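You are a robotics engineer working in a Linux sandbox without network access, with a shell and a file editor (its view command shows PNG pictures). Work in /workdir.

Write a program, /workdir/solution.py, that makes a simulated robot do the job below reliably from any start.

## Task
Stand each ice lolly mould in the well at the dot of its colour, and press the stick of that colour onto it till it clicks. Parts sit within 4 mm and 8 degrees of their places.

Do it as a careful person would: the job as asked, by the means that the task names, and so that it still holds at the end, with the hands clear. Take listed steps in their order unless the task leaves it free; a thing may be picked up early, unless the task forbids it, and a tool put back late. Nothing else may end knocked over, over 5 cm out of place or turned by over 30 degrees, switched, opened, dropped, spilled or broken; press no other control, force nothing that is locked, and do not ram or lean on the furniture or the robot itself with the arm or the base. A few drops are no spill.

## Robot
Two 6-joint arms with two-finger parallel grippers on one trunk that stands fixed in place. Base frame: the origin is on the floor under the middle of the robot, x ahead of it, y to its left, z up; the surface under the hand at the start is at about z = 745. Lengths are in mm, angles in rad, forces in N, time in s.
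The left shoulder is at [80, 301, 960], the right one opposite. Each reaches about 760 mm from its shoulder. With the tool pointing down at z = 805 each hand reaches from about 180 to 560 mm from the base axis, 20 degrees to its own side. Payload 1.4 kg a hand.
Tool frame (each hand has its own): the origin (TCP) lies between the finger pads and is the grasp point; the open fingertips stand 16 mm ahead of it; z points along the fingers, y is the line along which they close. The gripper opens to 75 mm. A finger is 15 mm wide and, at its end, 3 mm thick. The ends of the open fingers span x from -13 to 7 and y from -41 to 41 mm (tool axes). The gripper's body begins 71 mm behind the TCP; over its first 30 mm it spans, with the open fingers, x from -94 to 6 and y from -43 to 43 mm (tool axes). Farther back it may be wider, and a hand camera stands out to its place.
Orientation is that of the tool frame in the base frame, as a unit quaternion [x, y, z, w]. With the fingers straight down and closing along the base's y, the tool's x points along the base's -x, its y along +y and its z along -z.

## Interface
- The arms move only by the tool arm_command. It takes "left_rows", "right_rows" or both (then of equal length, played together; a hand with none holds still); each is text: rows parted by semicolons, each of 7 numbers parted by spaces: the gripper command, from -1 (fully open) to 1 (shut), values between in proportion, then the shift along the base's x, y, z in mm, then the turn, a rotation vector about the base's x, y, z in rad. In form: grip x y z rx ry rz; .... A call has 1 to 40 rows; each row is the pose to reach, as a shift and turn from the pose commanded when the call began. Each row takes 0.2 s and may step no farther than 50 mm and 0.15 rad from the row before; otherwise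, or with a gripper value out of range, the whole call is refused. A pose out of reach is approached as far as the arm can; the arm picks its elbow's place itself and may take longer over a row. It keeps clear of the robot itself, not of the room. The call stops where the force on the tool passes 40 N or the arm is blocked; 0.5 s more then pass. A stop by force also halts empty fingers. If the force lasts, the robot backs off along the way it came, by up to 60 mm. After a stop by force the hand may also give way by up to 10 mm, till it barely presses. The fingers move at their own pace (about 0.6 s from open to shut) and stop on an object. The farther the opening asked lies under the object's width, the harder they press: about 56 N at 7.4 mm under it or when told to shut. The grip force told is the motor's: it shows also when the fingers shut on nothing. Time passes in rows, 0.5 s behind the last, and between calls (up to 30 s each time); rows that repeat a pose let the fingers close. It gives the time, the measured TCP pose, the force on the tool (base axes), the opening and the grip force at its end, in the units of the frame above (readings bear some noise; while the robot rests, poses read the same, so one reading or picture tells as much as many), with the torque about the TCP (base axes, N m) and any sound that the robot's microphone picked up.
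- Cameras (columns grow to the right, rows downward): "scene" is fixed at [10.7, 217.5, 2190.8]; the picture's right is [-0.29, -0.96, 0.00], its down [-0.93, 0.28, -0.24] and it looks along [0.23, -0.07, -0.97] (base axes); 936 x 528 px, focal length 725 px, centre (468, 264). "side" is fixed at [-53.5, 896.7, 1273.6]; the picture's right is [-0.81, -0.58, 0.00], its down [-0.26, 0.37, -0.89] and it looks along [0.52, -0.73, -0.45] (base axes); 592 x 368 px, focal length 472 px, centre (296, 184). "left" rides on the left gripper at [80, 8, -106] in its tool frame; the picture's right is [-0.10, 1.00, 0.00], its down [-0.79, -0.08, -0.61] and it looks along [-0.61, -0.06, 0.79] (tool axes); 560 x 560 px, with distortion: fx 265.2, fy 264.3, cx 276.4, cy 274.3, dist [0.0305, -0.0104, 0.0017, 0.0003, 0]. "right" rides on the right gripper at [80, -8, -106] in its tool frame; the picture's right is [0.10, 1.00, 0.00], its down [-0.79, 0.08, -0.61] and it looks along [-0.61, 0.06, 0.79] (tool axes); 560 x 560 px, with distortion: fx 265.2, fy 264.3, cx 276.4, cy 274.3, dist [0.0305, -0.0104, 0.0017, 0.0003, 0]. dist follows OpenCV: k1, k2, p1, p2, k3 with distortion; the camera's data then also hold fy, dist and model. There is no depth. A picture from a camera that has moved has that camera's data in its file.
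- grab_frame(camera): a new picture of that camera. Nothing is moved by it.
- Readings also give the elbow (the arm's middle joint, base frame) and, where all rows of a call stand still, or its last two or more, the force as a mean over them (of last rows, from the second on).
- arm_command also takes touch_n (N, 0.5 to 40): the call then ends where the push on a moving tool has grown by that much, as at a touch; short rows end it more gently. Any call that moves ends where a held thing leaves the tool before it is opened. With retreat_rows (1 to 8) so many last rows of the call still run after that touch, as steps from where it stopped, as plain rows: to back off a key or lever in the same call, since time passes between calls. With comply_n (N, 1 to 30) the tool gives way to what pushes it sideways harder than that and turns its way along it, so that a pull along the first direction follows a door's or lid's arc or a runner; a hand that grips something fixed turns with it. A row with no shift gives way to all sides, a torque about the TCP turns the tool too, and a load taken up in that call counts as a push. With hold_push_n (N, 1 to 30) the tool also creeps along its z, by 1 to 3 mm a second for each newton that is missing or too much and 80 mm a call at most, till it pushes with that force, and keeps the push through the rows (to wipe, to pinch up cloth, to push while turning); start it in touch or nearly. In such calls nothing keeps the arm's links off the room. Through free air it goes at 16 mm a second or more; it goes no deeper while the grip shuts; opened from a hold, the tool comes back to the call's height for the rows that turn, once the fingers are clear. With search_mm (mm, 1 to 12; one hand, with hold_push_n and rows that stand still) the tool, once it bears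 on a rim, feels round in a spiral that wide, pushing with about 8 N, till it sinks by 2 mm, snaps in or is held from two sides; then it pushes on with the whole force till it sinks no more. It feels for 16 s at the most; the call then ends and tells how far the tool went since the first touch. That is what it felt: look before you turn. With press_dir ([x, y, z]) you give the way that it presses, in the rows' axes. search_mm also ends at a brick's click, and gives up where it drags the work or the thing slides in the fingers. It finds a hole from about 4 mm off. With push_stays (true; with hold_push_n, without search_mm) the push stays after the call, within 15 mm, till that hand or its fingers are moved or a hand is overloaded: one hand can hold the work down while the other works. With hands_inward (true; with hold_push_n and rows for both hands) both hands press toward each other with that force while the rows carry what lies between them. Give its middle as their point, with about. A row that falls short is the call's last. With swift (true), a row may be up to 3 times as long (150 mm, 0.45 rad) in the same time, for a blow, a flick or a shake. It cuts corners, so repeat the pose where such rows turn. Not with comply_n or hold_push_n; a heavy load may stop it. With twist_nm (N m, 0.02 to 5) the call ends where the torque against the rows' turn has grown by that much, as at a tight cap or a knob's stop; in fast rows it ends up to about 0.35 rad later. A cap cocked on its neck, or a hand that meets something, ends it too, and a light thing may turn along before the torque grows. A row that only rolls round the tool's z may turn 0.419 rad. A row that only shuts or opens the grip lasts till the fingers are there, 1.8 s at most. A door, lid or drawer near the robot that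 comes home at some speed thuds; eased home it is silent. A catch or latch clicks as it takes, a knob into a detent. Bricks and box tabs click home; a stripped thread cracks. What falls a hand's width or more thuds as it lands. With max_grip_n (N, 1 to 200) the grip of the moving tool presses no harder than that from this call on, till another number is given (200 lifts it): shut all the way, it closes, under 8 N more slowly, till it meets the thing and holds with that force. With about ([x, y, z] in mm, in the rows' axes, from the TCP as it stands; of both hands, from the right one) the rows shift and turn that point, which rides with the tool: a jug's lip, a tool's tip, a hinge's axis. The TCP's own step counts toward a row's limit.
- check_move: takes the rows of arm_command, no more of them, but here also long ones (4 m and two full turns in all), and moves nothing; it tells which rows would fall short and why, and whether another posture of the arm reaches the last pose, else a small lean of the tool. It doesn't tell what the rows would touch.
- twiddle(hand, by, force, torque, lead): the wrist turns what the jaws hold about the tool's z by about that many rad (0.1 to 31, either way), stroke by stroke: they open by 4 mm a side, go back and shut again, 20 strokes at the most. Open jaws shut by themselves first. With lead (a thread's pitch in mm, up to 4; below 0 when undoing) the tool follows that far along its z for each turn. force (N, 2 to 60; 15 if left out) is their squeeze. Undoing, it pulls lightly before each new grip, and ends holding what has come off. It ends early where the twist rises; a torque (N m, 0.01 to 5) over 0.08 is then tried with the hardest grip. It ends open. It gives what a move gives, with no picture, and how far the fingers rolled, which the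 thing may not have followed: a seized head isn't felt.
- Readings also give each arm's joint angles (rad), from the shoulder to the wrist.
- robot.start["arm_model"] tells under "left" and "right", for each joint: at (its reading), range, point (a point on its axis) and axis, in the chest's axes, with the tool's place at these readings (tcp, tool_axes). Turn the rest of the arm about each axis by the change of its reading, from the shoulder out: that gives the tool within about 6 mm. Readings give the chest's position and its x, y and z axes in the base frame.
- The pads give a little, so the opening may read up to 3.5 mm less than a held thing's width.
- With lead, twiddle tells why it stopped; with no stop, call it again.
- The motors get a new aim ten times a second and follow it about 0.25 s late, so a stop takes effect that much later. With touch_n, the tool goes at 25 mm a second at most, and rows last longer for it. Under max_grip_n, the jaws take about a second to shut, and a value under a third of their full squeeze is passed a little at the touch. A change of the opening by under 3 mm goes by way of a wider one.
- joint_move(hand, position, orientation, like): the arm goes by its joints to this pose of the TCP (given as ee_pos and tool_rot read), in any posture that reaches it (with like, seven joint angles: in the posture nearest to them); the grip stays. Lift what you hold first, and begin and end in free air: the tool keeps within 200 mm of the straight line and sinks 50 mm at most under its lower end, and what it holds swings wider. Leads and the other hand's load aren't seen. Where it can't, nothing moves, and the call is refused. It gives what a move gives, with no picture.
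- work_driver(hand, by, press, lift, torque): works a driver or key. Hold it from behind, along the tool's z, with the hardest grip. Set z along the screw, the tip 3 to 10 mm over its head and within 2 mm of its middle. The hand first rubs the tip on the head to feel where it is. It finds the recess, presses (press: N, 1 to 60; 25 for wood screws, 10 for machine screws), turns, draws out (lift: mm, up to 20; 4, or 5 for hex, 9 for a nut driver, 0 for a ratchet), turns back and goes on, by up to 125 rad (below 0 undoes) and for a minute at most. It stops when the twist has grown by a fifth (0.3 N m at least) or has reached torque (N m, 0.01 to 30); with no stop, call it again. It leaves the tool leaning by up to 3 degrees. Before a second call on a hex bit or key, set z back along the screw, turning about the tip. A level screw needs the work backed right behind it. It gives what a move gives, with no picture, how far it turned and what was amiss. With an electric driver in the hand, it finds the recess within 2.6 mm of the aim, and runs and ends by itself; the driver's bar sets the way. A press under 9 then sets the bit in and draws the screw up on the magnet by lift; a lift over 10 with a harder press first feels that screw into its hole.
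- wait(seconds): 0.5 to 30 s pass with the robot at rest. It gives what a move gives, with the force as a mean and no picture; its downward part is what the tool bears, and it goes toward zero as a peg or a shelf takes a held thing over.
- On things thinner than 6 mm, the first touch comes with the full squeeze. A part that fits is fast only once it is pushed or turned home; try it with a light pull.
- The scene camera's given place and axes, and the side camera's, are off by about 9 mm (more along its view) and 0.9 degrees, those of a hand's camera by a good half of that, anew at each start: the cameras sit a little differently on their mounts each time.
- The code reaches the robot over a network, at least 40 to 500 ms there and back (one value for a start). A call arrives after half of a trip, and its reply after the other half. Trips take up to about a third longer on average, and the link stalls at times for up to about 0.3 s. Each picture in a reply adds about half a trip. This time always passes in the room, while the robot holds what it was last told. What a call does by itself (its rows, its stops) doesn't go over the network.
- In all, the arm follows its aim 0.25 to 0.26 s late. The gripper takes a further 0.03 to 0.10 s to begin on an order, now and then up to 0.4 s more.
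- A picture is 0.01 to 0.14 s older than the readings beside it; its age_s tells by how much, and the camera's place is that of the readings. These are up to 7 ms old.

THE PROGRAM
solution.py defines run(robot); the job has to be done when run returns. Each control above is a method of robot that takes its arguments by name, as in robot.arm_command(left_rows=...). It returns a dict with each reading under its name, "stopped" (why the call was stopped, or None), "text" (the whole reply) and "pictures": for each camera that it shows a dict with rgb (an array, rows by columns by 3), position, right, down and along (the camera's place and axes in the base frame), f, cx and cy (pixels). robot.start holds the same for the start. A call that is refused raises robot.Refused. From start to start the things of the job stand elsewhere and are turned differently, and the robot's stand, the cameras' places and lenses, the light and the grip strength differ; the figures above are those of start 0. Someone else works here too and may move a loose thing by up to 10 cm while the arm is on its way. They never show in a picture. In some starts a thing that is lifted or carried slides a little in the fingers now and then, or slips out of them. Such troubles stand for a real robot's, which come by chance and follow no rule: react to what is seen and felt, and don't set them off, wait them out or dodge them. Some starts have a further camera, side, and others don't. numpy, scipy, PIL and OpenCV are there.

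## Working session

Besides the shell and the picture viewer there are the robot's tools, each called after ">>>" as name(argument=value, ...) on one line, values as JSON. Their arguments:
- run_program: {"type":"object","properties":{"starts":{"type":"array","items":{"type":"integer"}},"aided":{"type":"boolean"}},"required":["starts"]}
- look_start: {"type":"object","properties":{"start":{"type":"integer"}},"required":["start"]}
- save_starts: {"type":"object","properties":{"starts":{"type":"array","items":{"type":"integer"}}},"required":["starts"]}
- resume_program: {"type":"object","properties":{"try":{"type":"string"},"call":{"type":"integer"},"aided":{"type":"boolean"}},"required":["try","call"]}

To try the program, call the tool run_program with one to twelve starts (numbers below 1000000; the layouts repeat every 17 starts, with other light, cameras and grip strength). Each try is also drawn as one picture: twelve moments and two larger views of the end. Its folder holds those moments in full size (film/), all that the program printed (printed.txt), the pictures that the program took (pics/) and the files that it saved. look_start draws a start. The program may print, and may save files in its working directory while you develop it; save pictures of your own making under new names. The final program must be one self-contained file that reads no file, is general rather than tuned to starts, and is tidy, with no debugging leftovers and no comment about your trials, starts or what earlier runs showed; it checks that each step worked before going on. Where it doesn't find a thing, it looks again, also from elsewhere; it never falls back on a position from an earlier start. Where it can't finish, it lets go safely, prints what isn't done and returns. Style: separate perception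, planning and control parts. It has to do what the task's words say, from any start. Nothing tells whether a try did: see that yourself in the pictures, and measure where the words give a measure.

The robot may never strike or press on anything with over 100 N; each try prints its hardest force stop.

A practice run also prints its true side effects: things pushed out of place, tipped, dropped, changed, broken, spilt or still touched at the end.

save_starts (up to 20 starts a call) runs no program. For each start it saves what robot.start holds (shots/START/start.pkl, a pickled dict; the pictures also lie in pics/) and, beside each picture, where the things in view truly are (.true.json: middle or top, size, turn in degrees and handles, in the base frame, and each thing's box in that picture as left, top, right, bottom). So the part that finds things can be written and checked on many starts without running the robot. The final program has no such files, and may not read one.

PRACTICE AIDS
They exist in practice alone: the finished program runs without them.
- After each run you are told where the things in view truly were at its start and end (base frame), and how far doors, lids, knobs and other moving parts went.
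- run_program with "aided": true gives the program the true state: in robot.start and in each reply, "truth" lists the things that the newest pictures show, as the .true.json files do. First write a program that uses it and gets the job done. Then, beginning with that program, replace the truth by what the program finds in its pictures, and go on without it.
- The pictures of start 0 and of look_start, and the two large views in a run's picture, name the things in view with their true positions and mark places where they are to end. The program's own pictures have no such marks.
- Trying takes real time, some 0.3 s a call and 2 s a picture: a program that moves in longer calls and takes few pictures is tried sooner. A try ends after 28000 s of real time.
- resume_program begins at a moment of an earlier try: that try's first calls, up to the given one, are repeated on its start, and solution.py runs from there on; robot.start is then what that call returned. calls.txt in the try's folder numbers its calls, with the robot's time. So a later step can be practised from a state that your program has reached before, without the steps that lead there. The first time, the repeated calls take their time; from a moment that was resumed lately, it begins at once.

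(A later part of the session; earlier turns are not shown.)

```bash
cd /workdir; cat src/d_belief.py src/e_world.py
```

```text
# ======================================================================================
# Perception: one Kalman filter for the arms' errors, the cameras and the things
# ======================================================================================


class Belief:
    """The joint covariance of the errors of all frames."""

    def __init__(self):
        self.frames, self.P = [], np.zeros((0, 0))

    def add(self, frame, covariance):
        self.frames.append(frame)
        self.P = block_diag(self.P, covariance)
        return slice(len(self.P) - len(covariance), len(self.P))

    def fuse(self, slopes, information, pull):
        """Takes in a measurement of slopes @ errors, given as information matrix and vector."""
        shared = self.P @ slopes.T
        gain = shared @ np.linalg.inv(np.eye(len(pull)) + information @ slopes @ shared)
        self.P -= gain @ information @ shared.T
        self.P = (self.P + self.P.T) / 2
        correction = gain @ pull
        for frame in self.frames:
            frame.correct(correction[frame.slot])


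class Frame:
    """A pose that is known only roughly, in the base frame or in a parent frame."""

    def __init__(self, belief, local, covariance, parent=None):
        self.belief, self.local, self.parent = belief, local, parent
        self.slot = belief.add(self, covariance)

    @property
    def pose(self):
        return self.parent.pose @ self.local if self.parent else self.local

    def slopes(self):
        """The error of the pose, in its own frame, for each error in the belief."""
        J = adjoint(inv(self.local)) @ self.parent.slopes() if self.parent else np.zeros((6, len(self.belief.P)))
        J[:, self.slot] += np.eye(6)
        return J

    def slopes_from(self, other):
        return self.slopes() - adjoint(inv(self.pose) @ other.pose) @ other.slopes()

    def covariance_from(self, other):
        J = self.slopes_from(other)
        return J @ self.belief.P @ J.T

    def correct(self, change):
        self.local = self.local @ from_vector(change)

    def loosen(self, covariance):
        self.belief.P[self.slot, self.slot] += covariance

    def reset(self, local, covariance, parent=None):
        """Forgets what was known of this frame."""
        self.local, self.parent = local, parent
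        self.belief.P[self.slot] = self.belief.P[:, self.slot] = 0
        self.loosen(covariance)

    def attach(self, parent):
        """Gives the frame another parent, or none, and keeps it where it is."""
        J = self.slopes_from(parent) if parent else self.slopes()
        self.local, self.parent = inv(parent.pose) @ self.pose if parent else self.pose, parent
        P = self.belief.P
        P[self.slot] = J @ P
        P[:, self.slot] = P @ J.T


class Tool(Frame):
    """A hand's true pose: each joint is off its reading by a lasting offset and some passing play."""

    OFFSET = np.array([0.03, 0.03, 0.03, 0.04, 0.03, 0.03])
    PLAY = np.array([0.0012, 0.001, 0.001, 0.002, 0.002, 0.002])

    def __init__(self, belief, hand):
        self.belief, self.hand, self.parent = belief, hand, None
        self.errors, self.reading, self.gap = np.zeros(12), np.zeros(6), OPEN
        self.slot = belief.add(self, np.diag(np.concatenate([self.OFFSET, self.PLAY]) ** 2))

    @property
    def offsets(self):
        return self.errors[:6] + self.errors[6:]

    @property
    def joints(self):
        return self.reading + self.offsets

    @property
    def pose(self):
        return forward(self.hand, self.joints)

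    def slopes(self):
        J = np.zeros((6, len(self.belief.P)))
        J[:, self.slot] = np.tile(tool_jacobian(self.hand, self.joints), 2)
        return J

    def correct(self, change):
        self.errors += change

    def read(self, reading, gap):
        """Takes in new readings; the farther a joint has turned, the less of its play is kept."""
        turned = np.abs(reading - self.reading)
        keep = np.concatenate([np.ones(6), np.exp(-turned / 0.1)])
        self.reading, self.gap, self.errors = reading, gap, self.errors * keep
        self.belief.P[self.slot] *= keep[:, None]
        self.belief.P[:, self.slot] *= keep
        self.loosen(np.diag(np.concatenate([0.0005 ** 2 * turned, self.PLAY ** 2 * (1.01 - keep[6:] ** 2)])))


class Thing(Frame):
    """Something on the table. It is found once it has a pose, and sure while the pictures agree with it."""

    def __init__(self, belief, kind, colour=None):
        super().__init__(belief, np.eye(4), spread(1, 1))
        self.kind, self.colour, self.shape = kind, colour, SHAPES[kind]
        self.found = self.sure = False

    def __str__(self):
        return f"{self.colour} {self.kind}" if self.colour else self.kind

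    @property
    def centre(self):
        return carry(self.pose, self.shape.centre[None])[0]
# ======================================================================================
# Perception: finding the things and keeping track of them
# ======================================================================================

SHAPES = {"stand": STAND_SHAPE, "tray": TRAY_SHAPE, "rack": RACK_SHAPE, "leaflet": LEAFLET_SHAPE,
          "mould": MOULD_SHAPE, "stick": STICK_SHAPE}
RESTS = {"mould": resting_poses(MOULD_SHAPE, [(0, 0, 2), (87, 0, 1), (87, 90, 1)]),
         "stick": resting_poses(STICK_SHAPE, [(0, 0, 12), (76, 0, 2), (91, 0, 3), (106, 0, 2), (120, 0, 2), (150, 0, 6), (73, 90, 2),
                                              (95, 90, 3), (112, 90, 2), (100, 45, 2), (100, 135, 2)])}
ROUGHNESS = {"stand": 1.0, "tray": 4.0, "rack": 3.0, "leaflet": 8.0, "mould": 1.0, "stick": 1.0}
FLAT = spread((40, 40, 0.3), (0.1, 0.1, 15))
NUDGE = {"mould": spread((4, 4, 2), (3, 3, 10)), "stick": spread(4, 8)}


@lru_cache(None)
def probes(kind):
    """Points on a thing just inside its outline, and points on the table just outside it."""
    def around(corners):
        return np.vstack([points_along(a, b, 28) for a, b in zip(corners, np.roll(corners, -1, 0))])

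    if kind in ("mould", "stick"):
        return SHAPES[kind].cloud[::25], np.zeros((0, 3))
    if kind == "leaflet":
        half, slope = LEAFLET["x"] / 2, np.array([0, LEAFLET["y"], LEAFLET["height"]])
        return tuple(np.vstack([points_along(np.array([-x, y, 0]), np.array([x, y, 0]), 25)] +
                               [np.outer(np.linspace(0.03, 0.4, 7), slope) + (s * x, 0, 0) for s in (-1, 1)])
                     for x, y in ((half - 10, 10), (half + 14, -12)))
    d = {"stand": STAND, "tray": TRAY, "rack": RACK}[kind]
    return tuple(around(rounded(d["x"] + 2 * g, d["y"] + 2 * g, d["r"] + g, 8, steps=2)) for g in (-7, 11))


class World:
    """What the robot knows of itself and of the table."""

    def __init__(self):
        self.belief = Belief()
        self.tools = {h: Tool(self.belief, h) for h in HANDS}
        self.cameras = {h: Frame(self.belief, MOUNTS[h], spread((3, 3, 6), 0.3), self.tools[h]) for h in HANDS}
        self.fixtures = [Thing(self.belief, kind) for kind in ("stand", "tray", "rack", "leaflet")]
        self.stand, self.tray, self.rack, self.leaflet = self.fixtures
        self.moulds = {c: Thing(self.belief, "mould", c) for c in COLOURS}
        self.sticks = {c: Thing(self.belief, "stick", c) for c in COLOURS}
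        self.parts = [*self.moulds.values(), *self.sticks.values()]
        self.dots, self.surveyed = np.zeros((5, 5)), False
        self.random = np.random.default_rng(0)

    # ---- what stands where

    def bodies(self, *without, margin=0.0):
        return [(t.shape, t.pose, margin) for t in self.fixtures + self.parts if t.found and t not in without]

    def held(self, hand):
        return [p for p in self.parts if p.parent is self.tools[hand]]

    def arm_bodies(self, hand, margin=0.0):
        tool = self.tools[hand]
        return gripper_bodies(hand, tool.pose, tool.gap, margin) + link_bodies(hand, tool.joints, margin)

    def twin(self, part):
        return (self.sticks if part.kind == "mould" else self.moulds)[part.colour]

    def seat(self, part):
        """The frame on which a part belongs, and the part's place in that frame."""
        if part.kind == "stick":
            return self.twin(part), shift(z=MOULD["height"])
        order = max(itertools.permutations(range(5)), key=lambda wells: self.dots[range(5), wells].sum())
        return self.stand, shift((order[COLOURS.index(part.colour)] - 2) * STAND["pitch"], 0, STAND["floor"])

    # ---- pictures

    def view(self, camera, picture):
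        view = View(camera, picture)
        if camera not in self.cameras:
            self.cameras[camera] = Frame(self.belief, view.pose, spread((9, 9, 16), 0.9))
        view.arms = {h: (t.reading, t.gap) for h, t in self.tools.items()}
        return self.aim(view)

    def aim(self, view):
        """Gives a view the camera pose and the arms that the belief now holds for its moment."""
        view.pose, view.robot = self.cameras[view.camera].pose, []
        for hand, (reading, gap) in view.arms.items():
            tool = self.tools[hand]
            joints = tool.joints if np.abs(reading - tool.reading).max() < 0.02 else tool.reading + tool.errors[:6]
            joints = joints + reading - tool.reading
            T = forward(hand, joints)
            if hand == view.camera:
                view.pose = T @ self.cameras[hand].local
                view.robot += [(s, U, 1.5) for s, U, _ in gripper_bodies(hand, T, gap) if s is not CAMERA_SHAPES[hand]]
            else:
                view.robot += gripper_bodies(hand, T, gap, 2) + link_bodies(hand, joints)
        return view

    def fuse_fit(self, slopes, before, fit, floor):
        softer = np.linalg.inv(np.eye(6) + fit.information @ floor)
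        self.belief.fuse(slopes, softer @ fit.information, softer @ (fit.pull + fit.information @ to_vector(inv(before) @ fit.pose)))

    def fit_fingers(self, view):
        """Learns from the open fingers how the camera sits on its hand."""
        tool, camera = self.tools[view.camera], self.cameras[view.camera]
        view.robot = [(PALM_SHAPE, tool.pose, 3)]
        fit = Fit([view], OPEN_FINGERS, tool.pose, tool.covariance_from(camera) + spread(0.5, 0.05), reaches=(18, 10, 5, 3))
        if fit.support > 0.7:
            self.fuse_fit(tool.slopes_from(camera), tool.pose, fit, spread(0.2, 0.1))
        self.aim(view)
        return fit.support > 0.7

    def read_dots(self, view):
        """Adds up how much the dot at each well shows each colour."""
        places = carry(self.stand.pose, np.array([((k - 2) * STAND["pitch"], STAND["dot_y"], STAND["plate"] + 0.5) for k in range(5)]))
        clear = view.shows(places) & ~hidden(view, places, self.bodies(self.stand, margin=3))
        local = carry(inv(self.stand.pose), np.vstack([view.pose[:3, 3], places]))
        clear &= crossings(STAND_SHAPE, local[0], local[1:]).min(1) > 1
        pixels = view.project(places)[0][None]
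        self.dots += [clear * view.scale(places[2]) * sample(view.feature(colour), pixels)[0] for colour in COLOURS]

    # ---- keeping track

    def samples(self, mean, covariance, count):
        vectors = self.random.multivariate_normal(mean, covariance, count, method="eigh")
        return vectors, pose(Rotation.from_rotvec(vectors[:, 3:]).as_matrix(), vectors[:, :3])

    def blur(self, view, thing, covariance):
        """By how many pixels a thing may typically be off in the view."""
        corners = thing.shape.corners[::max(1, len(thing.shape.corners) // 8)]
        moved = carry(thing.pose @ self.samples(np.zeros(6), covariance, 50)[1], corners)
        return np.median(np.linalg.norm(view.project(moved)[0] - view.project(carry(thing.pose, corners))[0], axis=-1))

    def register(self, view):
        """Finds a camera whose pose is little known, from all the things that it should see at once."""
        camera = self.cameras[view.camera]
        things = [t for t in self.fixtures + self.parts if t.sure and self.exposed(view, t) > 0.15]
        if not things:
            return
        anchor = min(things, key=lambda t: np.trace(t.covariance_from(camera)[:3, :3]))
        mean, covariance = np.zeros(6), anchor.covariance_from(camera)
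        if self.blur(view, anchor, covariance) < 5:
            return
        covariance, stiffness = 1.5 * covariance, np.linalg.inv(covariance + spread(1, 0.1))
        for count in (3000, 800, 800, 800):
            vectors, moves = self.samples(mean, covariance, count)
            moves = anchor.pose @ moves @ inv(anchor.pose)
            scores = sum(rate_poses(view, t.colour or t.shape.feature, *probes(t.kind), moves @ t.pose) for t in things)
            best = vectors[np.argsort(0.004 * (vectors @ stiffness * vectors).sum(1) - scores)[:30]]
            mean, covariance = best.mean(0), 1.5 * np.cov(best.T)
        information = np.linalg.inv(covariance + spread(4, 1.5))
        self.belief.fuse(anchor.slopes_from(camera), information, information @ mean)
        self.aim(view)

    def fit_near(self, view, thing, covariance):
        """The best fit within what the covariance allows; a wide one is first searched by samples."""
        T, blur, bodies = thing.pose, self.blur(view, thing, covariance), self.bodies(thing, margin=1)
        starts = [T]
        if blur > 5:
            poses = T @ self.samples(np.zeros(6), covariance, 600)[1]
            scores = rate_poses(view, thing.colour or thing.shape.feature, *probes(thing.kind), poses)
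            starts += best_apart(poses, scores, 5 if blur > 12 else 2, 3, 0.1)
        reaches = (14, 8, 4, 3) if blur > 5 else (7, 4, 3) if blur > 2 else (4, 3)
        fits = [Fit([view], thing.shape, start, covariance, thing.colour, bodies, reaches, T) for start in starts]
        return max(fits, key=lambda fit: fit.support * min(fit.count, 60))

    def overlap(self, view, part, T):
        twin = self.twin(part)
        return Overlap(view, part.shape, T, part.colour, self.bodies(part, margin=1),
                       [(twin.shape, twin.pose, 0)] * twin.found + [(LEAFLET_SHAPE, self.leaflet.pose, 0)] * self.leaflet.found)

    def agrees(self, view, thing, fit, covariance):
        miss = to_vector(inv(thing.pose) @ fit.pose)
        if fit.count < 20 or fit.support < 0.45 or miss @ np.linalg.solve(covariance, miss) > 24:
            return False
        return not thing.colour or self.overlap(view, thing, fit.pose).filled > 0.8

    def exposed(self, view, thing):
        """The share of a thing that the view shows."""
        points = carry(thing.pose, thing.shape.cloud[::len(thing.shape.cloud) // 60])
        return np.mean(view.shows(points) & ~hidden(view, points, self.bodies(thing)))

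    def track(self, view, thing):
        """Measures a thing in the newest view: True if it is there, False if it is gone, None if unclear."""
        camera, exposed = self.cameras[view.camera], self.exposed(view, thing)
        if exposed < 0.2:
            return None
        mm = ROUGHNESS[thing.kind] * (0.15 + 0.001 * np.linalg.norm(thing.centre - camera.pose[:3, 3]))
        floor = spread(mm, np.degrees(mm / thing.shape.radius))
        nudge = NUDGE.get(thing.kind, spread((4, 4, 0), (0, 0, 3)))
        for extra in (0 * nudge, nudge):
            covariance = thing.covariance_from(camera) + floor + extra
            fit = self.fit_near(view, thing, covariance)
            if self.agrees(view, thing, fit, covariance) and (not extra.any() or fit.support > 0.6):
                thing.loosen(extra)
                self.fuse_fit(thing.slopes_from(camera), thing.pose, fit, floor)
                self.aim(view)
                return True
        if thing.colour:
            overlap = self.overlap(view, thing, thing.pose)
            return False if overlap.miss > 100 and overlap.filled < 0.7 else None
        return False if exposed > 0.6 and fit.support < 0.35 and thing is not self.leaflet else None

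    def observe(self, view, focus=()):
        """Measures what the newest view shows from near enough, the things in focus last."""
        self.register(view)
        eye = view.pose[:3, 3]
        near = [t for t in self.fixtures + self.parts if view.camera not in HANDS or np.linalg.norm(t.centre - eye) < 380 + 2 * t.shape.radius]
        seen = {}
        for thing in [t for t in near if t not in focus] + list(focus):
            if thing.found:
                seen[thing] = self.track(view, thing)
                if seen[thing] is False:
                    thing.sure = False
        if seen.get(self.stand):
            self.read_dots(view)
        return seen

    # ---- finding anew

    def find_fixture(self, view, thing):
        """Searches the whole table for a fixture in a view from above."""
        yaws = rad(np.arange(-120, -59, 6) if thing is self.leaflet else np.arange(0, 180, 7.5))
        places = np.stack(np.meshgrid(np.arange(280, 790, 11), np.arange(-560, 760, 11), [TABLE_Z]), -1).reshape(-1, 3)
        for other in self.fixtures:
            if other.found and other.sure and other is not thing:
                places = places[other.shape.distance(carry(inv(other.pose), places + 6 * UP)) > 30]
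        poses = (pose(p=places)[:, None] @ turn(2, yaws)).reshape(-1, 4, 4)
        scores = rate_poses(view, thing.shape.feature, *probes(thing.kind), poses)
        starts = best_apart(poses, scores, 4, 25, 0.3)
        if thing is not self.leaflet:
            starts = [T @ turn(2, k * np.pi / 2) for T in starts for k in (range(4) if T is starts[0] else (0, 2))]
        fits = [Fit([view], thing.shape, T, FLAT, None, self.bodies(thing), (10, 6, 3)) for T in starts]
        scores = rate_poses(view, thing.shape.feature, *probes(thing.kind), np.array([fit.pose for fit in fits]))
        score, best = max(zip(scores, fits), key=lambda pair: pair[0] + pair[1].support * min(1, pair[1].count / 60))
        if best.support > 0.35 and score > 0.3:
            thing.reset(best.pose, FLAT)
            thing.found = thing.sure = True
            self.track(view, thing)
        return thing.sure

    def rate(self, views, part, T):
        """How well a part at a pose explains its colour in the views, from 0 to 1."""
        overlaps = [(self.overlap(v, part, T), min(v.scale(T[:3, 3]), 1.5)) for v in views]
        hit = sum(o.hit * w for o, w in overlaps)
        return hit / (hit + sum((1.5 * o.miss + o.stray) * w for o, w in overlaps) + 60)

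    def guesses(self, views, part, places):
        """Poses that a part may have at the given places, each with its rating, the best first."""
        rated = []
        for place in places:
            near = sorted((v for v in views if v.shows(place[None])[0]), key=lambda v: -self.coloured_pixels(v, part.colour, place))[:4]
            bodies, starts = self.bodies(part, margin=1), []
            for view in near[:2]:
                unknown = view.masked | (footprint(view, [b for b in bodies if b[0].radius < 70]) > 0)
                coloured = view.feature(part.colour)
                weights = np.where(unknown, coloured - 0.1, 1.7 * coloured - 0.7).astype(np.float32)
                starts += match_outlines(view, part.shape, RESTS[part.kind], view.project(place)[0], weights, 5 if part.kind == "stick" else 3)

            def refine(start):
                standing = part.kind == "mould" and start[2, 2] > 0.99
                fit = Fit(near, part.shape, start, spread((8, 8, 2), (1, 1, 15)) if standing else spread(8, 15), part.colour, bodies)
                sunk = TABLE_Z - carry(fit.pose, part.shape.corners)[:, 2].min()
                return self.rate(near, part, fit.pose) + 0.3 * fit.support - 0.03 * max(0, sunk - 3) if fit.count else 0, fit

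            here = sorted(map(refine, starts), key=lambda r: -r[0])
            if here and 0.5 < here[0][0] < 1.15:
                flips = (np.eye(4), turn(0, np.pi)) if part.kind == "stick" else (np.eye(4),)
                here += [refine(here[0][1].pose @ flip @ turn(2, rad(roll))) for flip in flips for roll in (0, 45, 90, 135)]
            rated += here
        return sorted(rated, key=lambda r: -r[0])

    @staticmethod
    def coloured_pixels(view, colour, place):
        steps = np.linspace(-50, 50, 25) * view.scale(place)
        pixels = view.project(place)[0] + np.stack(np.meshgrid(steps, steps), -1)
        return (sample(view.feature(colour), pixels) * ((pixels >= 0) & (pixels < view.size)).all(-1)).sum() * view.scale(place)

    def coloured_places(self, views, colour, known):
        """Places on the table that show a colour which the known bodies don't explain."""
        places = []
        for view in views:
            excluded = cv2.dilate(footprint(view, known), np.ones((7, 7), np.uint8)) | view.masked
            if self.stand.found:
                dots = [circle(STAND["dot_r"] + 5, (k - 2) * STAND["pitch"], STAND["dot_y"], STAND["plate"]) for k in range(5)]
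                paint(excluded, [view.project(carry(self.stand.pose, d))[0] for d in dots if view.shows(carry(self.stand.pose, d)).any()])
            for pixel in patches(view, colour, excluded)[:4]:
                if all(np.linalg.norm(view.project(p)[0] - pixel) > 55 * view.scale(p) for p in places):
                    places.append(view.at_height(pixel, TABLE_Z + 30))
        return places[:5]

    def find_parts(self, views, parts):
        """Finds anew the mould, the stick or both of one colour."""
        for part in parts:
            part.found = False
        known = [(t.shape, t.pose, 0) for t in (self.leaflet, self.twin(parts[0])) if t.found]
        places = self.coloured_places(views, parts[0].colour, known)
        options = [[g for g in self.guesses(views, p, places) if g[0] > 0.55] + [(0, None)] for p in parts]

        def worth(choice):
            centres = [carry(f.pose, p.shape.centre[None])[0] for p, (_, f) in zip(parts, choice) if f]
            return sum(rating for rating, _ in choice) - 9 * (len(centres) == 2 and np.linalg.norm(centres[0] - centres[1]) < 28)

        for part, (rating, fit) in zip(parts, max(itertools.product(*options), key=worth)):
            if fit:
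                part.reset(fit.pose, 3 * fit.covariance + spread(2, 2))
            part.found, part.sure, part.rating = fit is not None, rating > 1.03, rating
```

```bash
cd /workdir; cat src/f_grasps.py src/g_planner.py
```

```text
# ======================================================================================
# Planning: clearances and grasps
# ======================================================================================

GRASP = np.dtype([("pose", float, (4, 4)), ("width", float), ("opening", float), ("cost", float), ("hold", int)])

# Where a part may be held: closing axis, width, height on the part, depths of that point in the fingers, cost.
HOLDS = {"mould": ((0, 27.0, 60, (0, 8), 0.0), (1, 41.0, 60, (0, 8), 0.4), (0, 23.0, 20, (3, 11), 1.0), (1, 37.0, 20, (3, 11), 1.2)),
         "stick": ((0, 10.6, 22, (5, 11), 0.0), (0, 10.6, 28, (9,), 0.3), (1, 24.0, 19, (5, 11), 1.2),
                   (1, 42.9, 0, (6, 11), 0.6), (0, 29.1, 0, (6, 11), 0.9),
                   (0, 3.6, -24, (6,), 0.3), (0, 3.6, -40, (4, 11), 0.3), (1, 11.9, -22, (6,), 0.7), (1, 11.9, -38, (6, 11), 0.7))}
STANDOFF = 55.0


def clearance(bodies, obstacles, enough=25.0, hopeless=-4.0):
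    """For bodies with arrays of poses, the least gap to the obstacles, up to enough."""
    count = max(len(T) for _, T, _ in [*bodies, *obstacles] if T.ndim == 3)
    least = np.full(count, enough)
    for shape, T, margin in sorted(bodies, key=lambda body: body[0].radius):
        for other, U, other_margin in obstacles:
            relative = np.broadcast_to(inv(U) @ T, (count, 4, 4))
            middle = carry(relative, shape.centre[None])[:, 0]
            rough = np.linalg.norm(np.maximum(np.maximum(other.low - middle, middle - other.high), 0), axis=1)
            near = np.flatnonzero((rough - shape.radius - margin - other_margin < least) & (least > hopeless))
            for some in np.array_split(near, len(near) // 300 + 1) if len(near) else ():
                gaps = other.distance(carry(relative[some].astype(np.float32), shape.cloud)).min(1)
                least[some] = np.minimum(least[some], gaps - margin - other_margin)
    return least


def table_clearance(bodies):
    """For bodies with arrays of poses, the least gap to the table and to the wall behind it."""
    gaps = []
    for shape, T, margin in bodies:
        corners = carry(T, shape.corners)
        gaps.append(np.minimum(corners[..., 2].min(-1) - TABLE_Z, WALL_X - corners[..., 0].max(-1)) - margin)
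    return np.min(gaps, 0)


@lru_cache(None)
def grasps_of(kind):
    """Tool poses in a part's frame at which the fingers touch nothing but the faces they pinch."""
    grasps = []
    for hold, (axis, width, height, depths, cost) in enumerate(HOLDS[kind]):
        for angle, flip, depth in itertools.product(rad(np.arange(0, 360, 15)), (0, np.pi), depths):
            T = shift(z=height) @ turn(2, np.pi / 2 * (1 - axis)) @ turn(1, angle) @ pose(POINT_DOWN) @ turn(2, flip) @ shift(2, 0, -depth)
            grasps.append((T, width, width + 20, cost + 0.03 * depth, hold))
    grasps = np.array(grasps, GRASP)
    gaps = [clearance(gripper_bodies("left", grasps["pose"] @ shift(z=-back), grasps["width"] + spare), [(SHAPES[kind], np.eye(4), 0)])
            for back, spare in ((0, 7), (12, 12), (28, 12))]
    return grasps[np.min(gaps, 0) > 1.4]


def varied(grasps, count, angle=0.45):
    """The cheapest grasps that differ from each other."""
    grasps, chosen = grasps[np.argsort(grasps["cost"], kind="stable")], []
    left = np.ones(len(grasps), bool)
    while left.any() and len(chosen) < count:
        chosen.append(left.argmax())
        mm, turned = apart(grasps["pose"][chosen[-1]], grasps["pose"])
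        left &= (turned > angle) | (mm > 16)
    return grasps[chosen]


def shortfall(value, wanted, cost):
    """A cost that grows from 0 at the wanted value to the given cost at 0."""
    return cost * np.maximum(1 - value / wanted, 0) ** 2
# ======================================================================================
# Planning: routes, picks, hand-overs and places
# ======================================================================================

PARKED = {h: inverse(h, tool_pose((185, 540 * s, 1010), rad(62 * s), rad(12)))[0] for h, s in SIDE.items()}
EASY_JOINTS = np.array([0.0, 0.2, 0.1, -0.9, 0.0, 0.0])
JOINT_LEVERS = np.array([450, 450, 350, 220, 180, 110])
ENTRY_HEIGHTS = {"mould": (0, 15, 36, 60, 88), "stick": (0, 12, 35, 66, 98)}
HALF_TURN = turn(2, np.pi)

Pick = namedtuple("Pick", "hand grasp cost handovers")
Handover = namedtuple("Handover", "grasp meeting cost")


class Planner:
    """Chooses poses and paths from what the world model holds; it moves nothing."""

    def __init__(self, world):
        self.world = world
        self.random = np.random.default_rng(1)
        self.turns = pose(Rotation.random(1500, random_state=2).as_matrix())

    # ---- what an arm can do

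    def reach(self, hand, poses):
        """True joint angles for tool poses, and the room that they and their readings leave."""
        joints, room = inverse(hand, poses)
        return joints, np.minimum(room, joint_room(joints - self.world.tools[hand].offsets))

    def obstacles(self, *without):
        world = self.world
        things = [(t.shape, t.pose, 0 if t.sure else 6) for t in world.fixtures + world.parts if t.found and t not in without]
        return things + [(SHELF_SHAPE, np.eye(4), 4)] + [(UNSEEN_SHAPE, np.eye(4), 0)] * (not world.surveyed)

    def gaps(self, bodies, obstacles, enough=12.0):
        return np.minimum(clearance(bodies, obstacles, enough), table_clearance(bodies))

    def arm_gaps(self, hand, joints, opening, obstacles, enough=12.0):
        bodies = gripper_bodies(hand, forward(hand, joints), opening) + link_bodies(hand, joints)[1:]
        return self.gaps(bodies, obstacles, enough)

    def rate_stations(self, hand, stations, obstacles, least):
        """The cost of going through some stations (tool poses, opening), for each of an array of options."""
        solved = [self.reach(hand, poses) for poses, _ in stations]
        room = np.min([r for _, r in solved], 0)
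        gap = np.where(room > 0.03, 12.0, -np.inf)
        for (joints, _), (_, opening) in zip(solved, stations):
            alive = gap > least
            if alive.any():
                opening = np.broadcast_to(opening, gap.shape)[alive]
                gap[alive] = np.minimum(gap[alive], self.arm_gaps(hand, joints[alive], opening, obstacles))
        awkward = (((solved[0][0] - EASY_JOINTS) / (9, 2, 3, 1.5, 1.3, 3)) ** 2).sum(-1)
        return np.where(gap > least, shortfall(np.maximum(gap, -9), 8, 4) + shortfall(room, 0.25, 1.5) + awkward, np.inf)

    # ---- routes through free air

    def route(self, hand, goal, opening):
        """Joint angles that lead from the present ones to the goal, clear of everything; or None."""
        world, tool = self.world, self.world.tools[hand]
        load = world.held(hand)
        obstacles = self.obstacles(*load) + world.arm_bodies(OTHER[hand])

        def gaps(joints):
            gap = self.arm_gaps(hand, joints, opening, obstacles, 22.0)
            for part in load:
                gap = np.minimum(gap, self.gaps([(part.shape, forward(hand, joints) @ part.local, 0)], obstacles, 22.0))
            return gap

        def length(a, b):
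            return np.linalg.norm((a - b) * JOINT_LEVERS, axis=-1)

        ends = np.array([tool.joints, goal])
        end_gaps = gaps(ends)

        def passable(joints):
            wanted = np.minimum(20, (end_gaps - 1.5 + 0.2 * length(joints[:, None], ends)).min(1))
            return gaps(joints) >= wanted

        nodes = [ends]
        for T in forward(hand, ends):
            inward = unit(np.array([60, 300 * SIDE[hand], 0]) - T[:3, 3] * (1, 1, 0))
            moves = [up * UP + back * inward for up in (0, 45, 100, 170) for back in (0, 60, 140)][1:] + [-b * T[:3, 2] for b in (40, 90)]
            nodes.append(inverse(hand, pose(p=moves) @ T)[0])
        mixed = np.linspace(*ends, 40) + self.random.normal(size=(40, 6)) * (0.3, 0.3, 0.3, 0.3, 0.2, 0.2) + (0, -0.35, 0.1, 0, 0, 0)
        nodes = np.vstack(nodes + [mixed, PARKED[hand]])
        nodes[2:] = np.clip(nodes[2:], JOINT_LOW + 0.1, JOINT_HIGH - 0.1)
        nodes = np.vstack([ends, nodes[2:][passable(nodes[2:])]])
        lengths, checked = length(nodes[:, None], nodes) + 25, set()
        for _ in range(150):
            previous = shortest_path(lengths, indices=1, return_predecessors=True)[1]
            if previous[0] < 0:
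                return None
            way = [0]
            while way[-1] != 1:
                way.append(previous[way[-1]])
            for i, j in zip(way, way[1:]):
                if (i, j) not in checked and not passable(np.linspace(nodes[i], nodes[j], int(lengths[i, j] / 14) + 2)).all():
                    lengths[i, j] = lengths[j, i] = 0
                    break
                checked.add((i, j))
            else:
                return nodes[way[1:]]
        return None

    def vantage(self, part, earlier):
        """An empty hand and its joint angles for a near, clear look at a thing from a new side; or None."""
        world, best = self.world, (np.inf, None)
        points = carry(part.pose, part.shape.cloud[::len(part.shape.cloud) // 50])
        yaw, tilt, roll, distance = (self.random.uniform(a, b, 700) for a, b in ((-2, 2), (0, 1.1), (-1.2, 1.2), (190, 380)))
        sights = tool_pose((0, 0, 0), yaw, tilt) @ turn(2, roll)
        for hand in (h for h in HANDS if not world.held(h)):
            tools = pose(p=part.centre - (distance + part.shape.radius - 50)[:, None] * sights[:, :3, 2]) @ sights @ turn(1, 0.27) @ shift(-80, 0, 106)
            novelty = sum(np.exp(-(np.linalg.norm(sights[:, :3, 2] - unit(part.centre - eye), axis=1) / 0.4) ** 2) for eye in earlier)
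            joints, room = self.reach(hand, tools)
            travel = np.linalg.norm((joints - world.tools[hand].joints) * JOINT_LEVERS, axis=1)
            costs = np.where(room > 0.1, distance / 100 + 2 * novelty + travel / 900, np.inf)
            order = np.argsort(costs)[:min(60, np.isfinite(costs).sum())]
            if len(order):
                order = order[self.arm_gaps(hand, joints[order], OPEN, self.obstacles(), 25.0) > 22]
            for k in order[:30]:
                eye = (tools[k] @ MOUNTS[hand])[:3, 3]
                cost = costs[k] + 4 * blocked(eye, points, world.bodies(part)).mean()
                best = min(best, (cost, (hand, joints[k])), key=lambda option: option[0])
        return best[1]

    # ---- picking up

    def picks(self, part, hand, least):
        """The grasps that a hand can take on a part where it lies, with their costs."""
        grasps = grasps_of(part.kind)
        grasps = grasps[self.reach(hand, part.pose @ grasps["pose"])[1] > 0.03]
        narrow = grasps.copy()
        narrow["opening"] -= 9
        narrow["cost"] += 0.7
        grasps = np.concatenate([grasps, narrow])
        if len(grasps):
            stations = [(part.pose @ grasps["pose"] @ shift(z=-back), grasps["opening"]) for back in (0, 12, 30, STANDOFF)]
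            grasps["cost"] += self.rate_stations(hand, stations, self.obstacles(part), least)
        return grasps[np.isfinite(grasps["cost"])]

    def lift(self, part, hand, T, width, slack=0.0):
        """Tool poses from T on that draw a part out from where it lies, and their cost; or None."""
        place, obstacles = part.pose, self.obstacles(part)
        axis = place[:3, 2] * np.sign(place[2, 2])
        if part.kind == "stick" and place[2, 2] > 0.9:
            ways = [[h * axis] for h in (72, 64)]
            around = self.obstacles(part, self.world.rack, self.world.twin(part))
        else:
            sideways = [unit(s * axis * (1, 1, 0)) for s in (-1, 1)] + [turn(2, a)[:3, 0] for a in rad(np.arange(0, 360, 30))]
            ways = [[70 * UP], [30 * UP, 30 * UP - 45 * T[:3, 2]], [4 * UP, 4 * UP - 60 * T[:3, 2]]]
            ways += [[h * UP, h * UP + d * way, 70 * UP + d * way] for d in (20, 40, 70) for h in (8, 3, 16) for way in sideways]
            around = obstacles
        resting = min(1.5, clearance([(part.shape, place[None], 0)], around)[0]) - 1.0 - slack
        best = None
        for batch in (ways[:3], ways[3:]):
            if not batch or best and best[1] < 1.0:
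                break
            moves = np.array([np.concatenate([np.linspace(a, b, 12 // len(way) + 1)[1:] for a, b in zip([0 * UP, *way], way)]) for way in batch])
            part_gaps = clearance([(part.shape, pose(p=moves.reshape(-1, 3)) @ place, 0)], around, 6.0).reshape(len(batch), -1)
            lengths = np.linalg.norm(moves[:, -1, :2], axis=1) * (len(batch) > 3)
            costs = np.where(part_gaps.min(1) >= resting, shortfall(part_gaps[:, 2:], 6, 1.5).mean(1) + lengths / 100, np.inf)
            for k in np.argsort(costs)[:min(8, np.isfinite(costs).sum())]:
                joints, room = self.reach(hand, pose(p=moves[k]) @ T)
                gap = self.arm_gaps(hand, joints, width, obstacles).min()
                cost = costs[k] + shortfall(gap, 4, 1.5) + shortfall(room.min(), 0.12, 2)
                if room.min() > 0.01 and gap > 0.5 - slack and (best is None or cost < best[1]):
                    best = (pose(p=batch[k]) @ T, cost)
        return best

    def fetch(self, part, least=1.5, slack=0.0):
        """The best pick of a part that leads on to its seat, or only to a better place; or None."""
        finals = {h: self.finals(part, h) for h in HANDS}
        picks = {h: self.picks(part, h, least) for h in HANDS if not self.world.held(h)}
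        best, lifts = None, {}
        for handovers in (0, 1, 2, 3) if part.kind == "stick" or part.pose[2, 2] < 0.9 else (0,):
            options = []
            for hand, grasps in picks.items():
                if len(grasps) and len(finals[HANDS[(HANDS.index(hand) + handovers) % 2]]):
                    grasps = grasps.copy()
                    if handovers == 0:
                        grasps["cost"] += self.seatings(part, hand, grasps)[0]
                    options += [(hand, g) for g in varied(grasps[np.isfinite(grasps["cost"])], 12 if handovers < 2 else 5)]
            for hand, grasp in sorted(options, key=lambda option: option[1]["cost"]):
                cost = grasp["cost"] + 3.0 * handovers
                if best and cost + 1.5 * handovers >= best.cost:
                    break
                key = (hand, grasp["pose"].tobytes())
                if key not in lifts:
                    lifts[key] = self.lift(part, hand, part.pose @ grasp["pose"], grasp["width"], slack)
                step = lifts[key] and (handovers == 0 or self.handover(part, hand, grasp, handovers, finals))
                if step:
                    cost += lifts[key][1] + (step.cost if handovers else 0)
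                    if best is None or cost < best.cost:
                        best = Pick(hand, grasp, cost, handovers)
        return best

    def fetch_aside(self, part, least=1.5, slack=0.0):
        """The best pick of a part after which it can be put down somewhere easy; or None."""
        options = [(h, g) for h in HANDS if not self.world.held(h) for g in varied(self.picks(part, h, least), 10)]
        for hand, grasp in sorted(options, key=lambda option: option[1]["cost"]):
            lift = self.lift(part, hand, part.pose @ grasp["pose"], grasp["width"], slack)
            if lift and self.free_place(part, hand, grasp) is not None:
                return Pick(hand, grasp, grasp["cost"] + lift[1] + 9, None)
        return None

    # ---- putting down

    def seatings(self, part, hand, grasps):
        """For each grasp, the cost of setting the part on its seat and which way round it then goes."""
        frame, local = self.world.seat(part)
        costs = []
        for way in (np.eye(4), HALF_TURN):
            tools = frame.pose @ local @ way @ grasps["pose"]
            stations = [(tools, grasps["width"] + 9)] + [(shift(z=h) @ tools, grasps["width"]) for h in ENTRY_HEIGHTS[part.kind][2:]]
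            stations += [(tools @ shift(z=-back), grasps["width"] + 9) for back in (15, 40)]
            lean = np.arccos(-tools[:, 2, 2])
            costs.append(self.rate_stations(hand, stations, self.obstacles(part), 1.5) + 1.5 * lean ** 2)
        return np.min(costs, 0), np.argmin(costs, 0)

    def finals(self, part, hand):
        """The grasps with which a hand can set a part on its seat, with their costs."""
        grasps = grasps_of(part.kind)
        grasps = grasps[(grasps["pose"][:, 2, 2] < -0.2) & (grasps["hold"] < {"mould": 2, "stick": 5}[part.kind])]
        grasps["cost"] = 2 * grasps["cost"] + self.seatings(part, hand, grasps)[0]
        return varied(grasps[np.isfinite(grasps["cost"])], 50, 0.2)

    def free_place(self, part, hand, grasp):
        """A resting pose for a held part on a free spot of the table that is easy to reach; or None."""
        rests = RESTS[part.kind]
        rests = rests[rests[:, 2, 2] > 0.99] if part.kind == "mould" else rests[rests[:, 2, 2] < 0.5]
        rests = np.concatenate([rests, turn(2, np.pi) @ rests, rests @ HALF_TURN])
        spots = np.array(list(itertools.product(range(270, 460, 45), range(-330, 480, 45), [0])), float)
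        for shape, T, _ in self.world.bodies(part):
            spots = spots[shape.distance(carry(inv(T), spots + (TABLE_Z + 15) * UP)) > 75]
        poses = (pose(p=spots)[:, None] @ rests).reshape(-1, 4, 4)
        poses[:, 2, 3] += TABLE_Z + 1.5 - carry(poses, part.shape.corners)[..., 2].min(1)
        easy = (350, 330) if part.kind == "mould" else (340, -150)
        costs = np.linalg.norm(poses[:, :2, 3] - easy, axis=1) / 120 + (carry(poses, part.shape.centre[None])[:, 0, 2] - TABLE_Z) / 4
        costs += np.where(self.reach(hand, poses @ grasp["pose"])[1] > 0.1, 0, np.inf)
        costs += np.where(table_clearance(gripper_bodies(hand, poses @ grasp["pose"], grasp["width"])) > 1.5, 0, np.inf)
        order = np.argsort(costs)[:min(200, np.isfinite(costs).sum())]
        if not len(order):
            return None
        tools = poses[order] @ grasp["pose"]
        stations = [(T, grasp["width"] + 16) for T in (tools, shift(z=50) @ tools, tools @ shift(z=-40))]
        costs = costs[order] + self.rate_stations(hand, stations, self.obstacles(part), 1.5)
        return poses[order[costs.argmin()]] if np.isfinite(costs.min()) else None

    # ---- from one hand to the other

    def takers(self, hand, grasp, options):
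        """Those options for the other hand that keep clear of a hand's grasp, coming and going."""
        taker = OTHER[hand]
        options = options[options["pose"][:, :3, 2] @ grasp["pose"][:3, 2] < 0.4]
        gap = np.full(len(options), 12.0)
        for back, away in ((0, 0), (20, 0), (STANDOFF, 0), (0, 20), (0, 45)):
            alive = gap > 3
            if alive.any():
                giving = gripper_bodies(hand, grasp["pose"] @ shift(z=-away), grasp["width"] + (0 if back else 12))
                opening = options["width"][alive] + (0 if away else 16)
                gap[alive] = np.minimum(gap[alive], clearance(gripper_bodies(taker, options["pose"][alive] @ shift(z=-back), opening), giving, 12.0, 3))
        options["opening"] = options["width"] + 16
        options["cost"] += shortfall(gap, 11, 5)
        return options[gap > 3]

    def meeting(self, part, hand, grasp, taken):
        """A pose of the part in the air where both hands can hold it, and its cost; or None."""
        places = np.array(list(itertools.product((330, 400), (-90, 0, 90), (900, 970))), float)
        poses = (pose(p=places)[:, None] @ self.turns).reshape(-1, 4, 4)
        costs = (poses[:, 2, 3] - 900) / 300
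        for h, G in ((hand, grasp["pose"]), (OTHER[hand], taken["pose"])):
            for back in (0, STANDOFF):
                joints, room = self.reach(h, poses @ G @ shift(z=-back))
                costs = costs + 0.3 * (((joints - EASY_JOINTS) / (3, 2, 2, 1.5, 1.3, 2.2)) ** 2).sum(1)
                poses, costs = poses[room > 0.15], costs[room > 0.15]
        order = np.argsort(costs)[:60]
        if not len(order):
            return None
        poses, costs, obstacles = poses[order], costs[order], self.obstacles(part)
        arms = {}
        for h, G in ((hand, grasp["pose"]), (OTHER[hand], taken["pose"])):
            joints = inverse(h, poses @ G)[0]
            arms[h] = (gripper_bodies(h, poses @ G, 40.0), link_bodies(h, joints))
            costs += np.where(self.arm_gaps(h, joints, OPEN, obstacles, 25.0) > 22, 0, np.inf)
        for h in HANDS:
            costs += np.where(clearance(arms[h][1], arms[OTHER[h]][0] + arms[OTHER[h]][1]) > 15, 0, np.inf)
        return (poses[costs.argmin()], costs.min()) if np.isfinite(costs.min()) else None

    def handover(self, part, hand, grasp, count, finals):
        """The first of so many hand-overs that end in a grasp fit for the seat; or None."""
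        spare = grasps_of(part.kind)
        options = finals[OTHER[hand]] if count == 1 else varied(spare[spare["hold"] >= {"mould": 2, "stick": 3}[part.kind]], 90, 0.7)
        for taken in varied(self.takers(hand, grasp, options), 4, 0.7):
            rest = count == 1 or self.handover(part, OTHER[hand], taken, count - 1, finals)
            meeting = rest and self.meeting(part, hand, grasp, taken)
            if meeting:
                return Handover(taken, meeting[0], taken["cost"] + 0.5 * meeting[1] + (rest.cost if count > 1 else 0))
        return None
```

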